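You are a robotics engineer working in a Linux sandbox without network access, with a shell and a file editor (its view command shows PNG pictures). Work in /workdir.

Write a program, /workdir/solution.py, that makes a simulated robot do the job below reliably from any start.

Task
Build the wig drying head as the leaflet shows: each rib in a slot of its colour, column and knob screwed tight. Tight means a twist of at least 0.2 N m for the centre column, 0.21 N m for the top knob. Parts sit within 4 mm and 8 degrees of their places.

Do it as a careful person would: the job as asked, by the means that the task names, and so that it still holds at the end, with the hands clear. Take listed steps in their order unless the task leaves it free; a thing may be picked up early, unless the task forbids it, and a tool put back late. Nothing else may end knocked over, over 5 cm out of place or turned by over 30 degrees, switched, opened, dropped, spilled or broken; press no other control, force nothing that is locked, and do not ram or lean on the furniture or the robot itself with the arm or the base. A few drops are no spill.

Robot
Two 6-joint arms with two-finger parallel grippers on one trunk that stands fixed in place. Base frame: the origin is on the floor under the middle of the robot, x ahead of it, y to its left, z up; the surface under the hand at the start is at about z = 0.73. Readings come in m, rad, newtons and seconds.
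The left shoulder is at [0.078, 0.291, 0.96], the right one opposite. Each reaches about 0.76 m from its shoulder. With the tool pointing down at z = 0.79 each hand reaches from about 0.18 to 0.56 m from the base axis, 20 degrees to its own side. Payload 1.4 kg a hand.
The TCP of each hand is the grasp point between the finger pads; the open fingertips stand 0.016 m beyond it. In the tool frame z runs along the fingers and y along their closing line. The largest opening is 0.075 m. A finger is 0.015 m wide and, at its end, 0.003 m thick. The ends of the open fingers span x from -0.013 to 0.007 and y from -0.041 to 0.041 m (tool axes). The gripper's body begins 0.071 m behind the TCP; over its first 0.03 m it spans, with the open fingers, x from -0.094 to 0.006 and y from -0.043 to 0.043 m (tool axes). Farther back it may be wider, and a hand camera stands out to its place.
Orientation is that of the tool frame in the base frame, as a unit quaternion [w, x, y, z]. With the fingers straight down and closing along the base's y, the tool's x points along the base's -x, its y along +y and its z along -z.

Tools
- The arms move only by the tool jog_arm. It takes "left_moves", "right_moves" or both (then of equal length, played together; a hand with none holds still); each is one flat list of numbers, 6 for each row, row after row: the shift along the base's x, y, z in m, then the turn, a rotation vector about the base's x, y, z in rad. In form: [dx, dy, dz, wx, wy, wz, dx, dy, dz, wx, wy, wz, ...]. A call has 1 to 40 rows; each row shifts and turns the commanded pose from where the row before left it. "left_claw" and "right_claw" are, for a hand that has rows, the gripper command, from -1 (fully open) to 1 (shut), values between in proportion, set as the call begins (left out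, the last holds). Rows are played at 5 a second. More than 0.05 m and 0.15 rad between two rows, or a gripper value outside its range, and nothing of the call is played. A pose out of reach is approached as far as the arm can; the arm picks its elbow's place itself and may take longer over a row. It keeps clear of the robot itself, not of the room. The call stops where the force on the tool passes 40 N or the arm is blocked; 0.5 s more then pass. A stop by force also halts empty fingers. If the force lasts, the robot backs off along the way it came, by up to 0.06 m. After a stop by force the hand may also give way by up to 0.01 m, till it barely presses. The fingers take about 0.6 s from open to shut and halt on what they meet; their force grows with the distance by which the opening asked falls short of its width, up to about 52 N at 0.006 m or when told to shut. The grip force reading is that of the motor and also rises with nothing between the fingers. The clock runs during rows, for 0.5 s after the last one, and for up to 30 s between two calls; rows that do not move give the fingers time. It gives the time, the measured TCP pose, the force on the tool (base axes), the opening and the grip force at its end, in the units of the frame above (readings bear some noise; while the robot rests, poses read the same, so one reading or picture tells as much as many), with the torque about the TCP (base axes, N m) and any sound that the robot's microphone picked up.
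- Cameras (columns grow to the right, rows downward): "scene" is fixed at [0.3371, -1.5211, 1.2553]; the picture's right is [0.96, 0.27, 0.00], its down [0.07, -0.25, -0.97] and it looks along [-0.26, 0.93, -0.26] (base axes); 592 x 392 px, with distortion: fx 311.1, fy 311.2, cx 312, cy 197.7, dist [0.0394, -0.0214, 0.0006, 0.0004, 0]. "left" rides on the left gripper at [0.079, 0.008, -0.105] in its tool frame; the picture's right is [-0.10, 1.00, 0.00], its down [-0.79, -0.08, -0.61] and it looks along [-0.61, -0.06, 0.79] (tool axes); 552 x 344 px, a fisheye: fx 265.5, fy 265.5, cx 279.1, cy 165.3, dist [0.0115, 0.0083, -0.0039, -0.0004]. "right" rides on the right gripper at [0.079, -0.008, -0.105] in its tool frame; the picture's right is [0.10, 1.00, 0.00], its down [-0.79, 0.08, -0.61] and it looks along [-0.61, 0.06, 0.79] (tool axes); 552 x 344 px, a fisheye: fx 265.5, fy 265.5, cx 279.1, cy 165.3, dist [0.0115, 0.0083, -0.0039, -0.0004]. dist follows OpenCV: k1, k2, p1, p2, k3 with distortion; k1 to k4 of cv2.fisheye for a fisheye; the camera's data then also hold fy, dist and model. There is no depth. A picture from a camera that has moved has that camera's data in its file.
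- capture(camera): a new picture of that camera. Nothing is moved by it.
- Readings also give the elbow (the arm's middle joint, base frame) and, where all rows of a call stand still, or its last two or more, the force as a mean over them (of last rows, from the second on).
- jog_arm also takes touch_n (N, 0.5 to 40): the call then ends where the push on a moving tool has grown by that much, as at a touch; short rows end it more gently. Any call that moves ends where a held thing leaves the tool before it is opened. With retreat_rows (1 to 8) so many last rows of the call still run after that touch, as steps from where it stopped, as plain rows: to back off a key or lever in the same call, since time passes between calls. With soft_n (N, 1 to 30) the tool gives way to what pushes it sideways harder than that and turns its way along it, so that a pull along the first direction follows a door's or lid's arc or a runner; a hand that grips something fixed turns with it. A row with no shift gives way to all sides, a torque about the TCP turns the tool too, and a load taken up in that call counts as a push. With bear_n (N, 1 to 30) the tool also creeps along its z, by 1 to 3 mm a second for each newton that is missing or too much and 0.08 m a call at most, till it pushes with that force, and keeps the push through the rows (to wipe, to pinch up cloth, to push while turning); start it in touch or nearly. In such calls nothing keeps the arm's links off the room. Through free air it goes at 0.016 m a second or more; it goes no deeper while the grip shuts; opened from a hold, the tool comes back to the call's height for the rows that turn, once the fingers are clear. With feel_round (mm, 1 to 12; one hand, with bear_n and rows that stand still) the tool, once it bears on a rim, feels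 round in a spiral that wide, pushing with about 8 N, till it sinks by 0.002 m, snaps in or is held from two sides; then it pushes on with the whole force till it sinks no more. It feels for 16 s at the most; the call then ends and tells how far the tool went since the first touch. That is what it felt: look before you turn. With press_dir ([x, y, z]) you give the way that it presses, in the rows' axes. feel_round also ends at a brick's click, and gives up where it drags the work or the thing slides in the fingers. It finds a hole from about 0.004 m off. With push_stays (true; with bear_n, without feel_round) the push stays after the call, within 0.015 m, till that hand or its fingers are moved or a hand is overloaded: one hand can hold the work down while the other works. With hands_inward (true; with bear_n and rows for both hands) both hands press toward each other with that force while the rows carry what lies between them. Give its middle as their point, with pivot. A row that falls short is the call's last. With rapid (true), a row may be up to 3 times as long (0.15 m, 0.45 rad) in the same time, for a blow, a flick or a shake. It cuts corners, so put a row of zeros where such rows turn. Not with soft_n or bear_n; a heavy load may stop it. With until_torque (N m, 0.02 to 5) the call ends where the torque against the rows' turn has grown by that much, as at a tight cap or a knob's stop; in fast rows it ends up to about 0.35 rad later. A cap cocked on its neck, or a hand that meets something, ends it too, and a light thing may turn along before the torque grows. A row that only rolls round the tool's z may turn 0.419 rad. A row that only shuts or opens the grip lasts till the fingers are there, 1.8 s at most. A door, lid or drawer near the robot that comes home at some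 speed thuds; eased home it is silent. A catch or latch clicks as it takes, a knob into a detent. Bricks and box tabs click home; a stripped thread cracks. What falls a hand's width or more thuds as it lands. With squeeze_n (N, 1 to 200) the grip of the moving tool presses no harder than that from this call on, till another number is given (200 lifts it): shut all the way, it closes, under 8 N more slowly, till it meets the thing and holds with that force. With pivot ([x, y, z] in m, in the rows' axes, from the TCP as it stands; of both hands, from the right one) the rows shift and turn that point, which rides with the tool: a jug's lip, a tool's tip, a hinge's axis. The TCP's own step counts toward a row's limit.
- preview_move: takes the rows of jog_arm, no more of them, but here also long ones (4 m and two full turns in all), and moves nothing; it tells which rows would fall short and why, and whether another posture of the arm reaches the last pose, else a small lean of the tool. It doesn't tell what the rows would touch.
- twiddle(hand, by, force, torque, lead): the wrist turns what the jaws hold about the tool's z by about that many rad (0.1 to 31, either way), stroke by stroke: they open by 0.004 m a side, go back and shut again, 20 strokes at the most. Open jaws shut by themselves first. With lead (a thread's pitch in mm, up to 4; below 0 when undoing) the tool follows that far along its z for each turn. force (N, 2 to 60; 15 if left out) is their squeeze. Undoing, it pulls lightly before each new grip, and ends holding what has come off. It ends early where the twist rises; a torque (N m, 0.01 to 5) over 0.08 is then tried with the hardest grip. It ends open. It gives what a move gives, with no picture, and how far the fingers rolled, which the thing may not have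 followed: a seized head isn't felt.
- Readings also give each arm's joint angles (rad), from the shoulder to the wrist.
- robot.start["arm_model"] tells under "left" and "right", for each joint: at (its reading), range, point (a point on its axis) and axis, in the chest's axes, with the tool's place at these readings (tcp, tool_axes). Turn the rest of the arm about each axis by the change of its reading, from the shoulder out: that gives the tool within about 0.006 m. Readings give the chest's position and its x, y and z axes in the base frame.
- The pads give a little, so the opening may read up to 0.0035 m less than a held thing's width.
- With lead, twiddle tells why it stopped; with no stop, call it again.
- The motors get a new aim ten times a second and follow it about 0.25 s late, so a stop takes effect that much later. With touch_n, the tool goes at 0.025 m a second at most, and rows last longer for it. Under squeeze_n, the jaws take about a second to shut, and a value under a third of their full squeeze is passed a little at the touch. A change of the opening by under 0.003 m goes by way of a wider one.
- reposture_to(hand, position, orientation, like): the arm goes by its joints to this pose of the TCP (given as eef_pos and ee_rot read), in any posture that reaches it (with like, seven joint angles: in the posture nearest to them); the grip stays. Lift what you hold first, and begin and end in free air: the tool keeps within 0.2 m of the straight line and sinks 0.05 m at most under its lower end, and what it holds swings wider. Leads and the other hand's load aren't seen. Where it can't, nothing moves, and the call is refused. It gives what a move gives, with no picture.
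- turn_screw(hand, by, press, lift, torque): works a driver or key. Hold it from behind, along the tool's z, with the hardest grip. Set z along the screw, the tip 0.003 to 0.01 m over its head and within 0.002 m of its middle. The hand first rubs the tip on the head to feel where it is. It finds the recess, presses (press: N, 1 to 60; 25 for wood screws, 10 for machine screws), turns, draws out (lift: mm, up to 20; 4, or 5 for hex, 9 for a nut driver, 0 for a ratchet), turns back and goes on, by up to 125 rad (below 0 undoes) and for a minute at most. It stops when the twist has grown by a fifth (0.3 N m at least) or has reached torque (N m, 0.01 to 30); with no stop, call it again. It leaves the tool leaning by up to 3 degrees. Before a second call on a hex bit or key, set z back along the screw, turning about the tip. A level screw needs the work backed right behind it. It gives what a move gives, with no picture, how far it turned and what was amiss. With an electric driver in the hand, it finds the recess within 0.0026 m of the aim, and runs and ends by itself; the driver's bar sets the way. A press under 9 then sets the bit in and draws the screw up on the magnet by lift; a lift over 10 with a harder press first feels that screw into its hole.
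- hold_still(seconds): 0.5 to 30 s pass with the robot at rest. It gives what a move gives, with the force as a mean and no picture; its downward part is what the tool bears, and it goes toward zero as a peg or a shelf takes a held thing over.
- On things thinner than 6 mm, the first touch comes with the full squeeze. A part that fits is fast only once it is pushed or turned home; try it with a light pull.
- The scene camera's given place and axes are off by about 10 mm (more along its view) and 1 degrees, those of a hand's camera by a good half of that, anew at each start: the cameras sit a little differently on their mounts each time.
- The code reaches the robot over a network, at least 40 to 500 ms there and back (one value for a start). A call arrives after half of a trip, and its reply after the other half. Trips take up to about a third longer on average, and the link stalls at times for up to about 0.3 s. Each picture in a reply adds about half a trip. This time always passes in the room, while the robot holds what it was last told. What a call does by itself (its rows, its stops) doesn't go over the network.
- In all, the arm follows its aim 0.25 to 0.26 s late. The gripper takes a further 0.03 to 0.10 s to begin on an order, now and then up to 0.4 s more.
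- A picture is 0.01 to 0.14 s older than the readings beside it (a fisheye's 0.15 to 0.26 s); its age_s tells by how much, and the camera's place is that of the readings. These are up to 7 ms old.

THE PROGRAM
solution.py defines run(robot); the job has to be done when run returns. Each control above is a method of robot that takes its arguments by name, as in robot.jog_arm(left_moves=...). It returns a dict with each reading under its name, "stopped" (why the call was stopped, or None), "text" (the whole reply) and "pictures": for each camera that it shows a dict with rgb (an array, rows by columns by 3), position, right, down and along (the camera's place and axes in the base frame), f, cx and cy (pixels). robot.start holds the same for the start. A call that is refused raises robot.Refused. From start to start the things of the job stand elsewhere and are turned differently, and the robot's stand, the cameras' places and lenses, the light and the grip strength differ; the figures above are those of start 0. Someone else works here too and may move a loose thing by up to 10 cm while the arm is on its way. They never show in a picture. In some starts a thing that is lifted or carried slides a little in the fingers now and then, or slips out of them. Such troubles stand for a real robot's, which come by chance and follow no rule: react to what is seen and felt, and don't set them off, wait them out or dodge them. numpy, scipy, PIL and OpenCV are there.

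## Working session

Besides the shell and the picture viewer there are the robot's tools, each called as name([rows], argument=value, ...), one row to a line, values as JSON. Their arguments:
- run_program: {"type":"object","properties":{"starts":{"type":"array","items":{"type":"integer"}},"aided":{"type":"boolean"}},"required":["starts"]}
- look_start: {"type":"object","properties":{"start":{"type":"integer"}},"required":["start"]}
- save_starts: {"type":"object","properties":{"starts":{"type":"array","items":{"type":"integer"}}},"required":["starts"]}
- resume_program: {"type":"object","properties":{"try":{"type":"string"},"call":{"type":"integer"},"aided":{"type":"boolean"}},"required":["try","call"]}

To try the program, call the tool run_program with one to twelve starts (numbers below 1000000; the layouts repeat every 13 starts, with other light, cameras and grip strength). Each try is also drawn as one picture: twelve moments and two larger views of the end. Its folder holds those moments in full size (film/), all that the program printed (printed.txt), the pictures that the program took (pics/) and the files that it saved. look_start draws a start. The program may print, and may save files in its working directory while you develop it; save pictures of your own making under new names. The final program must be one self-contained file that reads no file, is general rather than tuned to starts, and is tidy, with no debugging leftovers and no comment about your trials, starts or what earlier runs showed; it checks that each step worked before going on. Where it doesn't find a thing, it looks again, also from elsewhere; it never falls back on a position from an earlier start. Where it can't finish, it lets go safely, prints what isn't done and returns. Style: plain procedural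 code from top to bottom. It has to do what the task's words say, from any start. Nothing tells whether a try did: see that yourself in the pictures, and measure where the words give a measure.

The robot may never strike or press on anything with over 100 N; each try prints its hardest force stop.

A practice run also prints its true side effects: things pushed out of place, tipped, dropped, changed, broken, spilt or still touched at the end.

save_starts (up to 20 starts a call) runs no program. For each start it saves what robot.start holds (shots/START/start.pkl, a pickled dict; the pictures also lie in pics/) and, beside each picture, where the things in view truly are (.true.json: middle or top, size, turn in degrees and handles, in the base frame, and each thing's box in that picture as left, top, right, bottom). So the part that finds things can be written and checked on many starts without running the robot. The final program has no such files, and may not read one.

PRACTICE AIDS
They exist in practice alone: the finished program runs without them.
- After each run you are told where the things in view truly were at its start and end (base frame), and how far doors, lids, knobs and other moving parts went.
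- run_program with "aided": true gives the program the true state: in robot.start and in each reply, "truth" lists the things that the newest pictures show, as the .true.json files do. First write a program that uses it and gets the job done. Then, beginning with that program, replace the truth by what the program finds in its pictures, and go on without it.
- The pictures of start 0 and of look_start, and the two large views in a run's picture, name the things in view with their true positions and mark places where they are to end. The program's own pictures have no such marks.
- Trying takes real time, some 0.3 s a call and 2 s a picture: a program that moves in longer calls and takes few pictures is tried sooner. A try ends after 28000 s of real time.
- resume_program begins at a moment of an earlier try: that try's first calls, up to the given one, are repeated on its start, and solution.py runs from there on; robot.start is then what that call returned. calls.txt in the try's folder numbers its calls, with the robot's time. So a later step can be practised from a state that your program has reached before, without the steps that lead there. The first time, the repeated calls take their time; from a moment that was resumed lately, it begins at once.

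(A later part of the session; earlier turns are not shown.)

```bash
cd /workdir; ls; wc -l src/*.py; cat src/a_base.py
```

```text
build.py
crop.py
dev.py
exp
fake.py
geo.py
lib2.py
mont.py
old
pics
runs
shots
solution.py
src
start0
t5.py
t8.py
u1.py
u2.py
v
vis2.py
  382 src/a_base.py
  326 src/b_vision.py
  180 src/c_find.py
  262 src/d_motion.py
   83 src/e_search.py
  374 src/f_handle.py
   27 src/g_run.py
 1634 total
"""Builds the wig drying head: dish, sleeve, hub, column, eight ribs, crown and knob.

Every hand-camera picture is matched against outline models of the parts and the fingers. One
Kalman filter keeps the poses of the parts, the way they sit in the fingers and the errors of
the arms and camera mounts. Moves are planned in joint space around all that the filter knows.
"""
from contextlib import contextmanager
from functools import lru_cache

import cv2
import numpy as np
from numpy.linalg import inv, norm
from scipy.sparse.csgraph import dijkstra
from scipy.spatial import ConvexHull, cKDTree
from scipy.spatial.transform import Rotation

MM = 1e-3
HANDS = ("left", "right")
OTHER = {"left": "right", "right": "left"}
UP = np.array([0., 0., 1.])
TABLE = 0.73
OPEN = 0.075

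S = {}  # the state of the run; wake() fills it


# ---------------------------------------------------------------- poses

def unit(v):
    return v / (norm(v, axis=-1, keepdims=True) + 1e-12)


def rot(v):
    return cv2.Rodrigues(np.array(v, float))[0]


def cross(a, b):
    return a[..., [1, 2, 0]] * b[..., [2, 0, 1]] - a[..., [2, 0, 1]] * b[..., [1, 2, 0]]


def frame(p=(0, 0, 0), R=np.eye(3)):
    T = np.eye(4)
    T[:3, :3], T[:3, 3] = R, p
    return T


def level(x=0, y=0, z=0, yaw=0):
    """A level frame, turned by yaw degrees."""
    return frame([x, y, z], rot(UP * np.radians(yaw)))


def yaw_of(T):
    return np.degrees(np.arctan2(T[1, 0], T[0, 0]))


def pointing(p, heading, pitch):
    """A tool pose: fingers down, then pitched up by so many degrees toward the heading."""
    return level(*p, heading) @ frame(R=rot([0, -np.radians(pitch), 0]) @ np.diag([-1., 1, -1]))


def put(T, P):
    """Points P under one pose or under a stack of poses."""
    if T.ndim == 2:
        return np.asarray(P) @ T[:3, :3].T + T[:3, 3]
    return np.asarray(P) @ T[:, :3, :3].transpose(0, 2, 1) + T[:, None, :3, 3]


def shifted(T, step):
    T = T.copy()
    T[..., :3, 3] += step
    return T


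def turned(T, turn, about):
    R = rot(turn)
    return frame(about - R @ about, R) @ T


def gap(A, B):
    """Shift and rotation vector, in base axes, that lead from pose A to pose B."""
    R = B[..., :3, :3] @ np.swapaxes(A[..., :3, :3], -1, -2)
    return np.concatenate([B[..., :3, 3] - A[..., :3, 3], Rotation.from_matrix(R).as_rotvec()], -1)


def nearest_rotation(M):
    u, _, v = np.linalg.svd(M)
    return u @ v


# ---------------------------------------------------------------- shapes (sizes in mm)
# A shape is a list of pieces. A piece may have edges to be matched in pictures (point, direction,
# normals and widths of the two faces that meet there) and a solid that hides things and is avoided.

def line(a, b, n1, n2, w1=.01, w2=.01):
    a, b = np.array(a, float), np.array(b, float)
    n = max(1, round(norm(b - a) / .003))
    return np.c_[a + (b - a) * ((np.arange(n) + .5) / n)[:, None],
                 np.tile(np.r_[unit(b - a), n1, n2, w1, w2], (n, 1))]


def marks(colour, lines):
    """Lines that always show: (from, to, direction that leads away from the colour)."""
    edges = [line(np.multiply(a, MM), np.multiply(b, MM), n, n) for a, b, n in lines]
    return dict(colour=colour, edges=np.vstack(edges), walls=[])


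def hull(points):
    P = np.array(points) * MM
    middle = (P.min(0) + P.max(0)) / 2
    return dict(planes=np.unique(ConvexHull(P).equations.round(6), axis=0), corners=P, middle=middle,
                radius=norm(P - middle, axis=1).max() * 1.03)


def solid(colour, profile, half=None, mute=()):
    """A counter-clockwise (x, z) profile, spun round z or, with half, drawn out along y.

    Corners (spun) or sides (drawn out) listed in mute are not looked for in pictures."""
    o = np.array(profile, float)
    low = o.min(0) - 40
    grid = np.ones((np.ptp(o, axis=0) * 4 + 321).astype(int)[::-1], np.uint8)
    cv2.fillPoly(grid, [np.round((o - low) * 4).astype(np.int32)], 0)
    if half is None:
        ring = np.arange(16) * np.pi / 8
        piece = hull([(x * np.cos(a), x * np.sin(a), z) for x, z in o for a in ring])
        piece["planes"][:, 3] -= .02 * o[:, 0].max() * MM
    else:
        piece = hull([(x, y, z) for x, z in o for y in (-half, half)])
    o = o * MM
    side = np.roll(o, -1, 0) - o
    length, out = norm(side, axis=1), unit(side)[:, ::-1] * [1, -1]
    edges, walls = [np.zeros((0, 14))], []
    for i in set(range(len(o))) - set(mute):
        corner = out[i - 1, 0] * out[i, 1] - out[i - 1, 1] * out[i, 0]
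        if half is None:
            n = int(np.clip(o[i, 0] * 2500, 16, 110))
            c, s = np.cos(np.arange(n) * 2 * np.pi / n), np.sin(np.arange(n) * 2 * np.pi / n)
            p, n1, n2 = (np.c_[v[0] * c, v[0] * s, np.full(n, v[1])] for v in (o[i], out[i - 1], out[i]))
            if o[i, 0] > 0 and corner > .05:
                edges.append(np.c_[p, -s, c, 0 * c, n1, n2, np.tile(length[[i - 1, i]], (n, 1))])
            if out[i, 0] > .95:
                walls.append((o[i], o[i] + side[i]))
        else:
            p, step, n1, n2 = (np.array([v[0], 0, v[1]]) for v in (o[i], side[i], out[i - 1], out[i]))
            y = np.array([0, half * MM, 0])
            edges += [line(p + s * y, p + step + s * y, n2, [0, s, 0], 2 * half * MM) for s in (-1, 1)]
            if corner > .7:
                edges.append(line(p - y, p + y, n1, n2, length[i - 1], length[i]))
    piece.update(colour=colour, edges=np.vstack(edges), walls=walls, half=half, low=low * MM,
                 grid=cv2.distanceTransform(grid, cv2.DIST_L2, 5) * MM / 4)
    return piece


def distance(piece, P):
    """How far points, given in the piece's own axes, lie outside its solid."""
    across = np.hypot(P[..., 0], P[..., 1]) if piece["half"] is None else P[..., 0]
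    at = (np.stack([across, P[..., 2]], -1) - piece["low"]) * 4 / MM
    cell = np.clip(at, 0, np.array(piece["grid"].shape[::-1]) - 1)
    i = (cell + .5).astype(int)
    d = piece["grid"][i[..., 1], i[..., 0]] + norm(at - cell, axis=-1) * MM / 4
    if piece["half"] is None:
        return d
    return np.hypot(d, np.maximum(np.abs(P[..., 1]) - piece["half"] * MM, 0))


def stud(base, top):
    return solid("any", [(0, base), (4, base), (4, top - 1.2), (3, top), (0, top)], mute=(1, 3))


SLOT_COLOURS = ["yellow", "purple", "pink", "purple"] * 2  # every 45 degrees from the hub's x
BULGE = {"yellow": -10, "purple": 0, "pink": 10}
RIB_PROFILE = np.array([  # x, z and the share of the bulge that adds to x
    (-13, 0, 0), (13, 0, 0), (13, 12, 0), (18, 12, 0), (18, 20, .1), (24, 29, .55), (30, 43, .85),
    (33, 59, 1), (32, 73, 1), (27, 88, .95), (18, 101, .85), (5, 111, .7), (-10, 117.5, .4),
    (-23, 121, 0), (-24, 129, 0), (-33, 129, 0), (-33, 113, 0), (-29, 107, 0), (-11, 101, .35),
    (2, 93, .65), (12, 81, .9), (17, 65, 1), (16, 50, .9), (11, 36, .7), (0, 26, .4),
    (-8, 21, 0), (-19, 17, 0), (-19, 12, 0), (-13, 12, 0)])
RIB_SPANS = [(6, 22), (8, 21), (9, 20), (11, 19), (12, 18), (13, 17)]  # pairs of corners across the band
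SLOT_RADIUS = .0495


def make_shapes():
    hub = [solid("white", [(0, 0), (71, 0), (71, 12), (17.8, 12), (17.8, 25.7), (0, 25.7)], mute=(1,))]
    for k, colour in enumerate(SLOT_COLOURS):
        R = level(yaw=45 * k)[:3, :3]
        strips = [l for s in (-1, 1) for l in (((38, 9 * s, 12), (62, 9 * s, 12), (0, s, 0)),
                                               ((38, 4 * s, 12), (38, 9 * s, 12), (-1, 0, 0)),
                                               ((62, 4 * s, 12), (62, 9 * s, 12), (1, 0, 0)))]
        hub.append(marks(colour, [[R @ v for v in l] for l in strips]))
    shapes = {
        "foot": [solid("black", [(0, 0), (71.9, 0), (71.9, 9.7), (56, 13), (0, 13)], mute=(3,)),
                 solid("any", [(0, 13), (8.3, 13), (8.3, 98.3), (0, 98.3)], mute=range(4)), stud(98, 112)],
        "post": [solid("any", [(-4.5, 13), (4.5, 13), (4.5, 98.3), (-4.5, 98.3)], 7, mute=(0,))],
        "dish": [solid("teal", [(8.8, 0), (70, 0), (79.7, 16), (77.5, 16), (68, 3), (16.5, 3), (16.5, 17.7),
                                (8.8, 17.7)], mute=(0, 3, 5))],
        "sleeve": [solid("white", [(8.8, 0), (16, 0), (16, 40), (8.8, 40)], mute=(0,))],
        "hub": hub,
        "column": [solid("black", [(0, 0), (12.35, 0), (12.35, 103.8), (0, 103.8)]), stud(104, 122)],
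        "crown": [solid("white", [(4.4, 7), (31, 7), (31, 0), (33.8, 0), (33.8, 7.6), (29, 12.8), (4.4, 12.8)],
                        mute=(0, 2))],
        "knob": [solid("teal", [(0, 0), (15, 0), (15, 18), (0, 18)])],
        "holder": [solid("wood", [(-45, 0), (45, 0), (45, 17.7), (-45, 17.7)], 89.8)]}
    for colour, bulge in BULGE.items():
        profile = RIB_PROFILE[:, :2] + np.outer(RIB_PROFILE[:, 2], [bulge, 0])
        shapes[colour] = [solid(colour, profile, 2.5)]
    return shapes


@lru_cache(None)
def gripper_shape(opening):
    """Finger edges as the hand's own camera sees them, then the solids of the gripper."""
    lines = []
    solids = [hull([(x, y, z) for x in (-94, 10) for y in (-48, 48) for z in (-160, -72)])]
    for s, outer in ((1, [(6.9, 24.2, -46.1), (8.7, 6.2, -9.2), (9.6, 1.6, 13.3)]),
                     (-1, [(9.8, 19.3, -45), (8.9, 6.6, -12.4), (8.7, 1.9, 15.2)])):
        def side(points):
            return np.array(points, float) * [1, s, 1] + [0, s * opening / MM / 2, 0]
        o, i = side(outer + [(7, 0, 16)]), side([(-3.6, 0, 16), (-19, 0, -2.7), (-38, 0, -33)])
        lines += [(o[0], o[1], [0, s, 0]), (o[1], o[2], [0, s, 0]), (o[2], o[3], [0, 0, 1])]
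        if opening > .04:
            lines += [(i[0], i[1], [0, -s, 0]), (i[1], i[2], [0, -s, 0])]
        waist = [(9.5, 0, -12), (9.5, 8, -12), (-26, 0, -12), (-20, 8, -12)]
        solids += [hull(side(waist + [(x, y, 16.5) for x in (-4.5, 9.5) for y in (0, 2.5)])),
                   hull(side(waist + [(9, 0, -72), (9, 27, -45), (9, 28, -72), (-64, 0, -72), (-45, 20, -45),
                                      (-64, 20, -72)])),
                   hull(side([(x, y, z) for x in (-64, 9) for y in (-25 if s > 0 else 0, 28) for z in (-85, -65)]))]
    return [marks("black", lines)], solids


# ---------------------------------------------------------------- arms

JOINTS = [0, 1, 3, 4, 5, 6]  # the readings that belong to real joints
SLACK = np.array([5, 13, 12, 9, 7, 7]) * 1e-3  # rad by which friction holds a joint back
SPRING = np.array([80, 80, 80, 20, 10, 10])  # N m a rad


def chain(hand, Q):
    """For rows of joint angles: the tool poses, and the place and direction of each joint's axis."""
    arm = S["arm"][hand]
    T = np.tile(arm["chest"], (len(Q), 1, 1))
    points, axes = [], []
    for k, (axis, point) in enumerate(zip(arm["axes"], arm["points"])):
        points.append(T[:, :3, :3] @ point + T[:, :3, 3])
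        axes.append(T[:, :3, :3] @ axis)
        angle = (Q[:, k] - arm["zero"][k])[:, None, None]
        T = T @ (np.eye(4) + np.sin(angle) * arm["screws"][k] + (1 - np.cos(angle)) * arm["squares"][k])
    return T @ arm["flange"], np.stack(points, 1), np.stack(axes, 1)


def jacobian(T, points, axes):
    return np.concatenate([cross(axes, T[:, None, :3, 3] - points), axes], 2).transpose(0, 2, 1)


def tool_poses(hand, Q):
    """Where the tool truly is when the joints read Q."""
    return chain(hand, np.atleast_2d(Q) + S["arm"][hand]["bias"])[0] @ S["tool"][hand]["place"]


def joints_for(hand, poses):
    """Readings that bring the tool to true poses, and the room (rad) left to the joints' ends."""
    arm = S["arm"][hand]
    goal = np.reshape(poses, (-1, 4, 4)) @ inv(S["tool"][hand]["place"])
    wrist = put(goal, [[-.043, 0, -.18]])[:, 0] - arm["base"]
    bearing = np.arctan2(wrist[:, 1], wrist[:, 0])
    back = goal[:, :3, 0] - goal[:, :3, 2]
    roll = np.arctan2(-back[:, 1], -back[:, 0]) - bearing
    Q = np.tile([0, .4, 1.8, .6, 1.57, 0], (len(goal), 1))
    Q[:, 0], Q[:, 5] = -bearing, np.clip((roll + np.pi) % (2 * np.pi) - np.pi, -2, 2)
    weight = np.array([1, 1, 1, .25, .25, .25])
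    error = np.ones(len(goal))
    for _ in range(30):
        busy = error > 2e-5
        if not busy.any():
            break
        T, points, axes = chain(hand, Q[busy])
        miss = gap(T, goal[busy]) * weight
        J = jacobian(T, points, axes) * weight[:, None]
        step = (J.transpose(0, 2, 1) @ np.linalg.solve(J @ J.transpose(0, 2, 1) + 5e-5 * np.eye(6), miss[..., None]))[..., 0]
        step /= np.maximum(1, np.abs(step).max(1, keepdims=True) / .4)
        Q[busy] = np.clip(Q[busy] + step, arm["low"] - .1, arm["high"] + .1)
        error[busy] = norm(miss, axis=1)
    Q -= arm["bias"]
    room = np.minimum(Q - arm["low"], arm["high"] - Q)
    room[:, 2] = np.minimum(room[:, 2], Q[:, 2] - .5)  # an arm near full stretch has no room either
    return Q, np.where(error < 2e-4, room.min(1), -1)


# ---------------------------------------------------------------- the filter
# A node has a place in its parent's axes and six numbers of the filter's state: a shift and a turn
# in its own axes. The root of each hand is its arm, whose six numbers are errors of the readings.

def doubt(node, shift, turn, add=False):
    """Sets, or adds to, how unsure a node's place is (mm and degrees, in its own axes)."""
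    at = node["at"]
    if not add:
        S["P"][at, :] = S["P"][:, at] = 0
    S["P"][at, at] += np.diag(np.r_[np.ones(3) * shift * MM, np.radians(np.ones(3) * turn)] ** 2)


def new_node(parent, place, shift=0, turn=0, **more):
    n = len(S["P"])
    S["P"], S["x"] = np.pad(S["P"], (0, 6)), np.zeros(n + 6)
    node = dict(parent=parent, place=place, at=slice(n, n + 6), **more)
    S["nodes"].append(node)
    doubt(node, shift, turn)
    return node


def attach(node, parent, place, shift, turn, play=None):
    """Gives a node a new parent; play is how far it may be found to have moved there later."""
    node.update(parent=parent, place=place, play=play or ([5, 5, 0], [0, 0, 3]))
    doubt(node, shift, turn)


def arm_state(arm):
    q = arm["q"] + arm["bias"] + S["x"][arm["at"]]
    if not np.array_equal(q, arm.get("solved")):
        T, points, axes = (v[0] for v in chain(arm["hand"], q[None]))
        arm.update(solved=q, state=(T, np.c_[cross(points, axes), axes].T))
    return arm["state"]


def pose(node):
    if "bias" in node:
        return arm_state(node)[0]
    x = S["x"][node["at"]]
    T = node["place"] @ frame(x[:3], rot(x[3:])) if x.any() else node["place"]
    return pose(node["parent"]) @ T if node["parent"] else T


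def twist_of(node):
    """How the filter's state moves a node: the velocity at the origin, then the rate of turn."""
    twist = twist_of(node["parent"]) if node["parent"] else np.zeros((6, len(S["x"])))
    own = twist[:, node["at"]]
    if "bias" in node:
        own[:] = arm_state(node)[1]
    else:
        T = pose(node)
        own[:3, :3] = own[3:, 3:] = T[:3, :3]
        own[:3, 3:] = cross(T[:3, 3], T[:3, :3].T).T
    return twist


def rides_on(node, carrier):
    return node is carrier or (node["parent"] is not None and rides_on(node["parent"], carrier))


def told_pose(reply, hand):
    w, x, y, z = reply[hand + "_ee_rot"]
    return frame(reply[hand + "_eef_pos"], Rotation.from_quat([x, y, z, w]).as_matrix())


def wake(robot):
    start = robot.start
    S.clear()
    S.update(robot=robot, reply=start, shapes=make_shapes(), P=np.zeros((0, 0)), nodes=[], things=[],
             arm={}, tool={}, camera={}, lens={}, table_colour={}, missing=[], held=dict.fromkeys(HANDS),
             dice=np.random.default_rng(0))
    S["table"] = new_node(None, level(z=TABLE), [0, 0, 1], 0)
    chest = frame(start["chest position"], nearest_rotation(np.array(start["chest axes"]).T))
    for hand in HANDS:
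        model = start["arm_model"][hand]
        axes, points, limits = (np.array(model[key])[JOINTS] for key in ("axis", "point", "range"))
        screws = np.zeros((6, 4, 4))
        screws[:, :3, :3] = cross(np.eye(3), unit(axes)[:, None])
        screws[:, :3, 3] = cross(points, unit(axes))
        q = np.array(start[hand + "_joint angles"])[JOINTS]
        arm = S["arm"][hand] = new_node(
            None, None, hand=hand, chest=chest, axes=unit(axes), points=points, screws=screws,
            squares=screws @ screws, zero=np.array(model["at"])[JOINTS], low=limits[:, 0], high=limits[:, 1],
            flange=frame(model["tcp"], nearest_rotation(np.array(model["tool_axes"]).T)),
            base=put(chest, points[0]), bias=np.zeros(6), q=q, aim=q, goal=q, lead=np.zeros(6), trim=np.zeros(6),
            opening=round(start[hand + "_opening"], 4))
        J = jacobian(*chain(hand, q[None]))[0, :3]
        S["P"][arm["at"], arm["at"]] = inv(np.eye(6) / .035 ** 2 + J.T @ J / .008 ** 2)
        tool = S["tool"][hand] = new_node(arm, np.eye(4), 3, [1, 1, 1.5], name="fingers")
        picture = start["pictures"][hand]
        eye = frame(picture["position"], nearest_rotation(np.array([picture[k] for k in ("right", "down", "along")]).T))
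        S["camera"][hand] = new_node(tool, inv(told_pose(start, hand)) @ eye, 5, .5)
        S["lens"][hand] = dict(hand=hand, f=np.array([picture["f"], picture["fy"]]), k=picture["dist"],
                               centre=np.array([picture["cx"], picture["cy"]]),
                               size=np.array(picture["rgb"].shape[1::-1]))
```

```bash
cd /workdir; cat src/b_vision.py
```

```text
# ---------------------------------------------------------------- pictures

# log(red / green) and log(blue / green) against the table's colour, and their spread
CHROMA = {"teal": (-.85, .2, .4), "purple": (.22, .68, .24), "pink": (.62, .53, .24), "yellow": (.1, -.7, .3),
          "wood": (.18, -.19, .12), "white": (-.05, .15, .13), "black": (-.07, .19, .2)}


def blind_view(hand):
    """A hand camera's view as the filter expects it, without a picture."""
    return dict(S["lens"][hand], eye=pose(S["camera"][hand]))


def view_of(hand, picture):
    soft = cv2.GaussianBlur((picture["rgb"].astype(np.float32) / 255) ** 2.2, (0, 0), .6)
    view = dict(blind_view(hand), light=soft)
    if hand not in S["table_colour"]:
        spots = np.array([(x, y, TABLE) for x in np.arange(.3, .62, .01) for y in np.arange(-.15, .3, .01)])
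        spots = spots[shows(view, spots, obstacles_to_sight())]
        S["table_colour"][hand] = np.median(sample(soft, project(view, spots)), 0) ** (1 / 2.2) + .01
    view["tint"] = np.log((soft ** (1 / 2.2) + .01) / S["table_colour"][hand])
    return view


def bend(view, angle):
    return np.polyval(list(view["k"][::-1]) + [1], angle * angle)


def project(view, P):
    X = (P - view["eye"][:3, 3]) @ view["eye"][:3, :3]
    r = np.hypot(X[..., 0], X[..., 1]) + 1e-12
    angle = np.arctan2(r, X[..., 2])
    return X[..., :2] * (angle * bend(view, np.minimum(angle, 1.3)) / r)[..., None] * view["f"] + view["centre"]


def rays(view, uv):
    m = (uv - view["centre"]) / view["f"]
    angle = bent = norm(m, axis=-1) + 1e-12
    for _ in range(6):
        angle = bent / bend(view, angle)
    return np.c_[m * (np.sin(angle) / bent)[:, None], np.cos(angle)] @ view["eye"][:3, :3].T



def in_picture(view, uv):
    return ((uv > 3) & (uv < view["size"] - 4)).all(-1) & (norm((uv - view["centre"]) / view["f"], axis=-1) < 1.08)


def sample(image, uv):
    n = uv.size // 2
    m = np.zeros((n // 500 + 1, 500, 2), np.float32)
    m.reshape(-1, 2)[:n] = uv.reshape(-1, 2)
    values = cv2.remap(image, m, None, cv2.INTER_LINEAR, borderMode=cv2.BORDER_REPLICATE)
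    return values.reshape((-1,) + image.shape[2:])[:n].reshape(uv.shape[:-1] + image.shape[2:])


def likeness(view, colour):
    """How much each pixel looks like the colour, from 0 to 1."""
    if colour not in view:
        tint = view["tint"]
        bright = np.exp(tint.mean(2))
        red, blue = tint[..., 0] - tint[..., 1], tint[..., 2] - tint[..., 1]
        if colour == "any":
            like = np.ones_like(bright)
        elif colour == "table":
            like = np.exp(-np.hypot(red / .12, blue / .075) ** 4) * np.clip((bright - .25) / .15, 0, 1)
        else:
            off = np.hypot(red - CHROMA[colour][0], blue - CHROMA[colour][1]) / CHROMA[colour][2]
            lit = {"black": (.75 - bright) / .25, "white": (bright - .42) / .12}.get(colour, (bright - .08) / .12)
            like = np.exp(-(off / 1.5) ** 4) * np.clip(lit, 0, 1) * (1 - likeness(view, "table"))
        view[colour] = like.astype(np.float32)
    return view[colour]


TRUNK = hull([(x, y, z) for x in (-60, 165) for y in (-430, 430) for z in (795, 850)])


def obstacles_to_sight(things=None):
    solids = [(np.eye(4), TRUNK)]
    for hand in HANDS:
        T = pose(S["tool"][hand])
        solids += [(T, p) for p in gripper_shape(S["arm"][hand]["opening"])[1]]
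    for thing in S["things"] if things is None else things:
        solids += [(pose(thing), p) for p in thing["shape"] if "planes" in p]
    return solids


def shows(view, P, solids):
    """Which points lie in the picture with nothing in front of them."""
    eye = view["eye"][:3, 3]
    seen = in_picture(view, project(view, P))
    middles = np.array([put(T, piece["middle"]) for T, piece in solids]) - eye
    radii = np.array([piece["radius"] for _, piece in solids])
    ahead = np.clip(unit(P - eye) @ middles.T, 0, norm(P - eye, axis=1)[:, None])
    close = (middles ** 2).sum(1) - 2 * ahead * (unit(P - eye) @ middles.T) + ahead ** 2 < radii ** 2
    for (T, piece), near in zip(solids, close.T):
        k = np.flatnonzero(seen & near)
        if not len(k):
            continue
        back = inv(T)
        Q, e, planes = put(back, P[k]), put(back, eye), piece["planes"]
        a, b = Q @ planes[:, :3].T + planes[:, 3], planes[:, :3] @ e + planes[:, 3]
        t = a / np.where(a == b, 1e-12, a - b)
        enter = np.maximum(np.where(b <= a, t, 0).max(1, initial=0), .002 / norm(e - Q, axis=1))
        leave = np.where(b > a, t, 1).min(1, initial=1)
        hit = enter < leave
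        if hit.any() and "grid" in piece:
            steps = int(((leave - enter) * norm(e - Q, axis=1))[hit].max() / .002) + 2
            along = np.linspace(enter[hit], leave[hit], steps, axis=1)[..., None]
            hit[hit] = (distance(piece, Q[hit, None] + along * (e - Q[hit, None])) <= 0).any(1)
        seen[k[hit]] = False
    return seen


def in_sight(view, thing):
    """The share of a thing that nothing else hides."""
    others = [t for t in S["things"] if not rides_on(t, thing)]
    return shows(view, put(pose(thing), thing["shape"][0]["edges"][::4, :3]) + UP * MM, obstacles_to_sight(others)).mean()


def outline(view, node, shape, solids):
    """The points of a shape's edges that the view should show, with their normals in the picture."""
    T = pose(node)
    eye = put(inv(T), view["eye"][:3, 3])
    rows, colours = [], []
    for piece in (p for p in shape if "edges" in p):
        edges = [piece["edges"]]
        for a, b in piece["walls"]:
            for s in (-1, 1):
                t = np.arctan2(eye[1], eye[0]) + s * np.arccos(min(1, a[0] / np.hypot(*eye[:2])))
                n = np.array([np.cos(t), np.sin(t), 0])
                edges.append(line(n * a[0] + UP * a[1], n * b[0] + UP * b[1], n, n))
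        rows += edges
        colours += [piece["colour"]] * sum(map(len, edges))
    E = np.vstack(rows)
    P, n1, n2 = E[:, :3], E[:, 6:9], E[:, 9:12]
    far = norm(eye - P, axis=1)
    facing = np.c_[(n1 * (eye - P)).sum(1), (n2 * (eye - P)).sum(1)] / far[:, None]
    face_px = np.where(facing > 0, facing * E[:, 12:] / far[:, None] * view["f"][0], 99).min(1)
    plain = (n1 == n2).all(1)
    crease = (facing > 0).all(1) & ~plain
    weight = np.select([plain, crease, (facing > 0).any(1)], [1, .5 * (face_px > 3), np.where(face_px > 2.5, 1, .4)])
    uv = project(view, put(T, P))
    along = project(view, put(T, P + E[:, 3:6] * MM)) - uv
    outside = put(T, P + unit(n1 + n2) * .6 * MM)
    normal = unit(along)[:, ::-1] * [1, -1]
    normal *= np.sign(((project(view, outside) - uv) * normal).sum(1))[:, None]
    keep = (weight > 0) & (norm(along, axis=1) * far > .25 * MM * view["f"][0])
    weight = weight * np.minimum(1, norm(along, axis=1) * 1.5)  # points that crowd together count less
    keep[keep] = shows(view, outside[keep], solids)
    return dict(node=node, P=P[keep], normal=normal[keep], weight=weight[keep], colour=np.array(colours)[keep],
                rim=(~crease & (np.array(colours) == colours[0]))[keep])


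def own_colour(view, edge, uv):
    """The likeness of pixels uv (one row for each edge point) to the colour of that point."""
    like = np.zeros(uv.shape[:-1])
    for colour in set(edge["colour"]):
        k = edge["colour"] == colour
        like[k] = sample(likeness(view, colour), uv[k])
    return like


def filling(view, edge, shifts):
    """For shifts of an outline in the picture: how much more its colours show inside it than outside."""
    k = np.flatnonzero(edge["rim"])[::1 + edge["rim"].sum() // 120]
    uv = project(view, put(pose(edge["node"]), edge["P"][k]))
    score = np.zeros(len(shifts))
    for depth in (-3.5, -1.2, 1.2, 3.5) if len(k) else ():
        at = (uv + depth * edge["normal"][k])[:, None] + shifts
        score -= np.sign(depth) * own_colour(view, dict(colour=edge["colour"][k]), at).mean(0) / 2
    return score


def match_roughly(view, edge, reach):
    """Aims an outline's middle at the shift in the picture at which its colours fill it best."""
    steps = np.linspace(-reach, reach, 2 * int(np.clip(reach / 1.5, 1, 30)) + 1)
    shifts = np.stack(np.meshgrid(steps, steps), -1).reshape(-1, 2)
    score = filling(view, edge, shifts) * (1 - .15 * (shifts ** 2).sum(1) / reach ** 2)
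    P = np.tile(edge["P"].sum(0) / max(len(edge["P"]), 1), (2, 1))
    return dict(node=edge["node"], P=P, normal=np.eye(2), weight=np.ones(2), good=1, score=score.max(),
                hit=project(view, put(pose(edge["node"]), P)) + shifts[np.argmax(score)])


def match(view, edge, reach):
    """Aims each point of an outline at the best step in colour along its normal."""
    uv, n = project(view, put(pose(edge["node"]), edge["P"])), edge["normal"]
    steps = np.arange(-reach - 1.5, reach + 1.6, .5)
    at = uv[:, None] + steps[:, None] * n[:, None]
    light = sum(sample(view["light"], at + k * n[:, None, ::-1] * [.7, -.7]) for k in (-1, 0, 1)) / 3
    jump = norm(light[:, 4:] - light[:, :-4], axis=-1)
    peak = (jump[:, 1:-1] >= jump[:, :-2]) & (jump[:, 1:-1] > jump[:, 2:])
    a, b = light[:, 5:-1], light[:, 1:-5]
    contrast = (norm(a - b, axis=-1) / ((a + b).mean(-1) + .006)) ** 2
    good = peak * contrast / (contrast + .058) * (.1 + .9 * own_colour(view, edge, at[:, 3:-3] - 1.8 * n[:, None]))
    i, k = np.arange(len(uv)), np.argmax(good * np.exp(-.5 * (steps[3:-3] / reach) ** 2), 1)
    before, top, after = jump[i, k], jump[i, k + 1], jump[i, k + 2]
    fine = .25 * (before - after) / np.minimum(before - 2 * top + after, -1e-6) * peak[i, k]
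    edge["hit"], edge["good"] = uv + (steps[3:-3][k] + fine)[:, None] * n, good[i, k]


def sensitivity(view, edge):
    """An outline's pixels, and how the filter's state moves them along their normals."""
    P = put(pose(edge["node"]), edge["P"])
    uv = project(view, P)
    if "slope" not in edge:
        slope = ((project(view, P[:, None] + np.eye(3) * 1e-5) - uv[:, None]) * edge["normal"][:, None]).sum(2) / 1e-5
        edge.update(slope=np.c_[slope, cross(P, slope)], twist=twist_of(edge["node"]) - twist_of(S["camera"][view["hand"]]))
    return uv, edge["slope"], edge["twist"]


def solve(view, edges, spread, robust=True):
    """One Gauss-Newton step of the filter's correction; gives the covariance after it."""
    H, g = np.zeros_like(S["P"]), np.zeros_like(S["x"])
    for edge in edges:
        uv, J, twist = sensitivity(view, edge)
        miss = edge["miss"] = ((uv - edge["hit"]) * edge["normal"]).sum(1)
        w = edge["weight"] * edge["good"] / (1 + robust * (miss / spread) ** 2) ** 2 / spread ** 2
        w /= 1 + edge["weight"].sum() / 60  # errors of the model are shared by neighbouring points
        weighed = J.T * w
        weighed -= np.outer(weighed.sum(1), w) / (w.sum() + 1 / .15 ** 2)  # blur may swell a whole outline
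        H += twist.T @ (weighed @ J) @ twist
        g += twist.T @ (weighed @ miss)
    P = np.linalg.solve(np.eye(len(g)) + S["P"] @ H, S["P"])
    S["x"] = P @ (H @ S["x"] - g)
    view["eye"] = pose(S["camera"][view["hand"]])
    return P


def fit(view, nodes, widest=90, guess=0):
    """Fits the nodes' outlines to the view. Gives them, the filter's correction and its covariance."""
    hand = view["hand"]
    S["x"] = 0 * S["x"] + guess
    view["eye"] = pose(S["camera"][hand])

    def outlines():
        solids = obstacles_to_sight()
        load = [(np.eye(4), TRUNK)] + [(pose(t), t["shape"][0]) for t in S["things"] if t is S["held"][hand]]
        found = [outline(view, n, n["shape"], solids) if "shape" in n else
                 outline(view, n, gripper_shape(S["arm"][hand]["opening"])[0], load) for n in nodes]
        return [e for e in found if e["weight"].sum() > 6]

    def unsure(edge):
        _, J, twist = sensitivity(view, edge)
        return np.sqrt(((J @ (twist @ P @ twist.T)) * J).sum(1).mean())

    edges, rough, P = outlines(), [], S["P"]
    for edge in sorted(edges, key=lambda e: ("shape" in e["node"], -e["weight"].sum())):
        if unsure(edge) > 2.2:
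            middle = match_roughly(view, edge, min(3.5 * unsure(edge), widest))
            rough += [middle] * int(middle["score"] > .2)
            P = solve(view, rough, 1.5, robust=False)
    edges = outlines() if rough else edges
    wide = [10] * int(max(map(unsure, edges), default=0) > 3)
    for reach in wide + [6, 4, 2.5, 2]:
        if reach == 2.5:
            edges = outlines()
        for edge in edges:
            match(view, edge, reach)
        for _ in range(2):
            P = solve(view, edges, max(.6, .4 * reach - .3))
    for edge in edges:
        rim = edge["weight"] * edge["rim"] + 1e-9
        edge["support"] = np.average(np.minimum(edge["good"] * 2, 1) * (np.abs(edge["miss"]) < 1.2), weights=rim)
    worth = sum(np.sum(e["weight"] * e["good"] * np.exp(-e["miss"] ** 2)) / np.sqrt(e["weight"].sum()) for e in edges)
    result = dict(edges=edges, x=S["x"], P=P, worth=worth, view=view)
    S["x"] = 0 * S["x"]
    view["eye"] = pose(S["camera"][hand])
    return result


def foresee(hand, nodes):
    """The filter's covariance as it would be after a look at the nodes."""
    view, solids = blind_view(hand), obstacles_to_sight()
    edges = [outline(view, node, node["shape"], solids) for node in nodes]
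    for edge in edges:
        edge.update(hit=project(view, put(pose(edge["node"]), edge["P"])), good=.7)
    return solve(view, [e for e in edges if e["weight"].sum() > 6], .6)


def accept(result):
    """Takes a fit over into the nodes, and notes in them how well the view bore them out."""
    for node in S["nodes"]:
        x = result["x"][node["at"]]
        if "bias" in node:
            node["bias"] = node["bias"] + x
        else:
            node["place"] = node["place"] @ frame(x[:3], rot(x[3:]))
    for edge in result["edges"]:
        edge["node"]["support"] = edge["support"]
    S["P"] = (result["P"] + result["P"].T) / 2
    result["view"]["eye"] = pose(S["camera"][result["view"]["hand"]])


def find_fingers(view):
    """Learns from the fingers how a hand's camera sits on its mount."""
    hand = view["hand"]
    guesses = np.zeros((5, len(S["x"])))
    guesses[:, S["camera"][hand]["at"].start + 2] = np.linspace(-.012, .012, 5)
    accept(max((fit(view, [S["tool"][hand]], guess=g) for g in guesses), key=lambda result: result["worth"]))


def believe(view, wide=False):
    """Corrects the filter by a view; where things fit badly, tries again with more doubt about them."""
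    hand = view["hand"]
    for thing in S["things"]:
        thing["support"] = None
    result = fit(view, [S["tool"][hand]] + S["things"])
    poor = [e["node"] for e in result["edges"] if e["support"] < .55 and e["weight"].sum() > 25 and "shape" in e["node"]]
    if poor or wide:
        sure = S["P"].copy()
        doubt(S["tool"][hand], 3, .6, add=True)
        for thing in S["things"] if wide else poor:
            doubt(thing, *thing["play"], add=True)
        again = fit(view, [S["tool"][hand]] + S["things"])
        if again["worth"] > result["worth"] + .8:
            result = again
        else:
            S["P"] = sure
    for edge in result["edges"]:
        edge["node"]["support"] = edge["support"]
    borne_out = [e["node"] for e in result["edges"] if e["support"] > .3]
    if len(borne_out) < len(result["edges"]):
        result = fit(view, borne_out)
    accept(result)
    return result["edges"]
```

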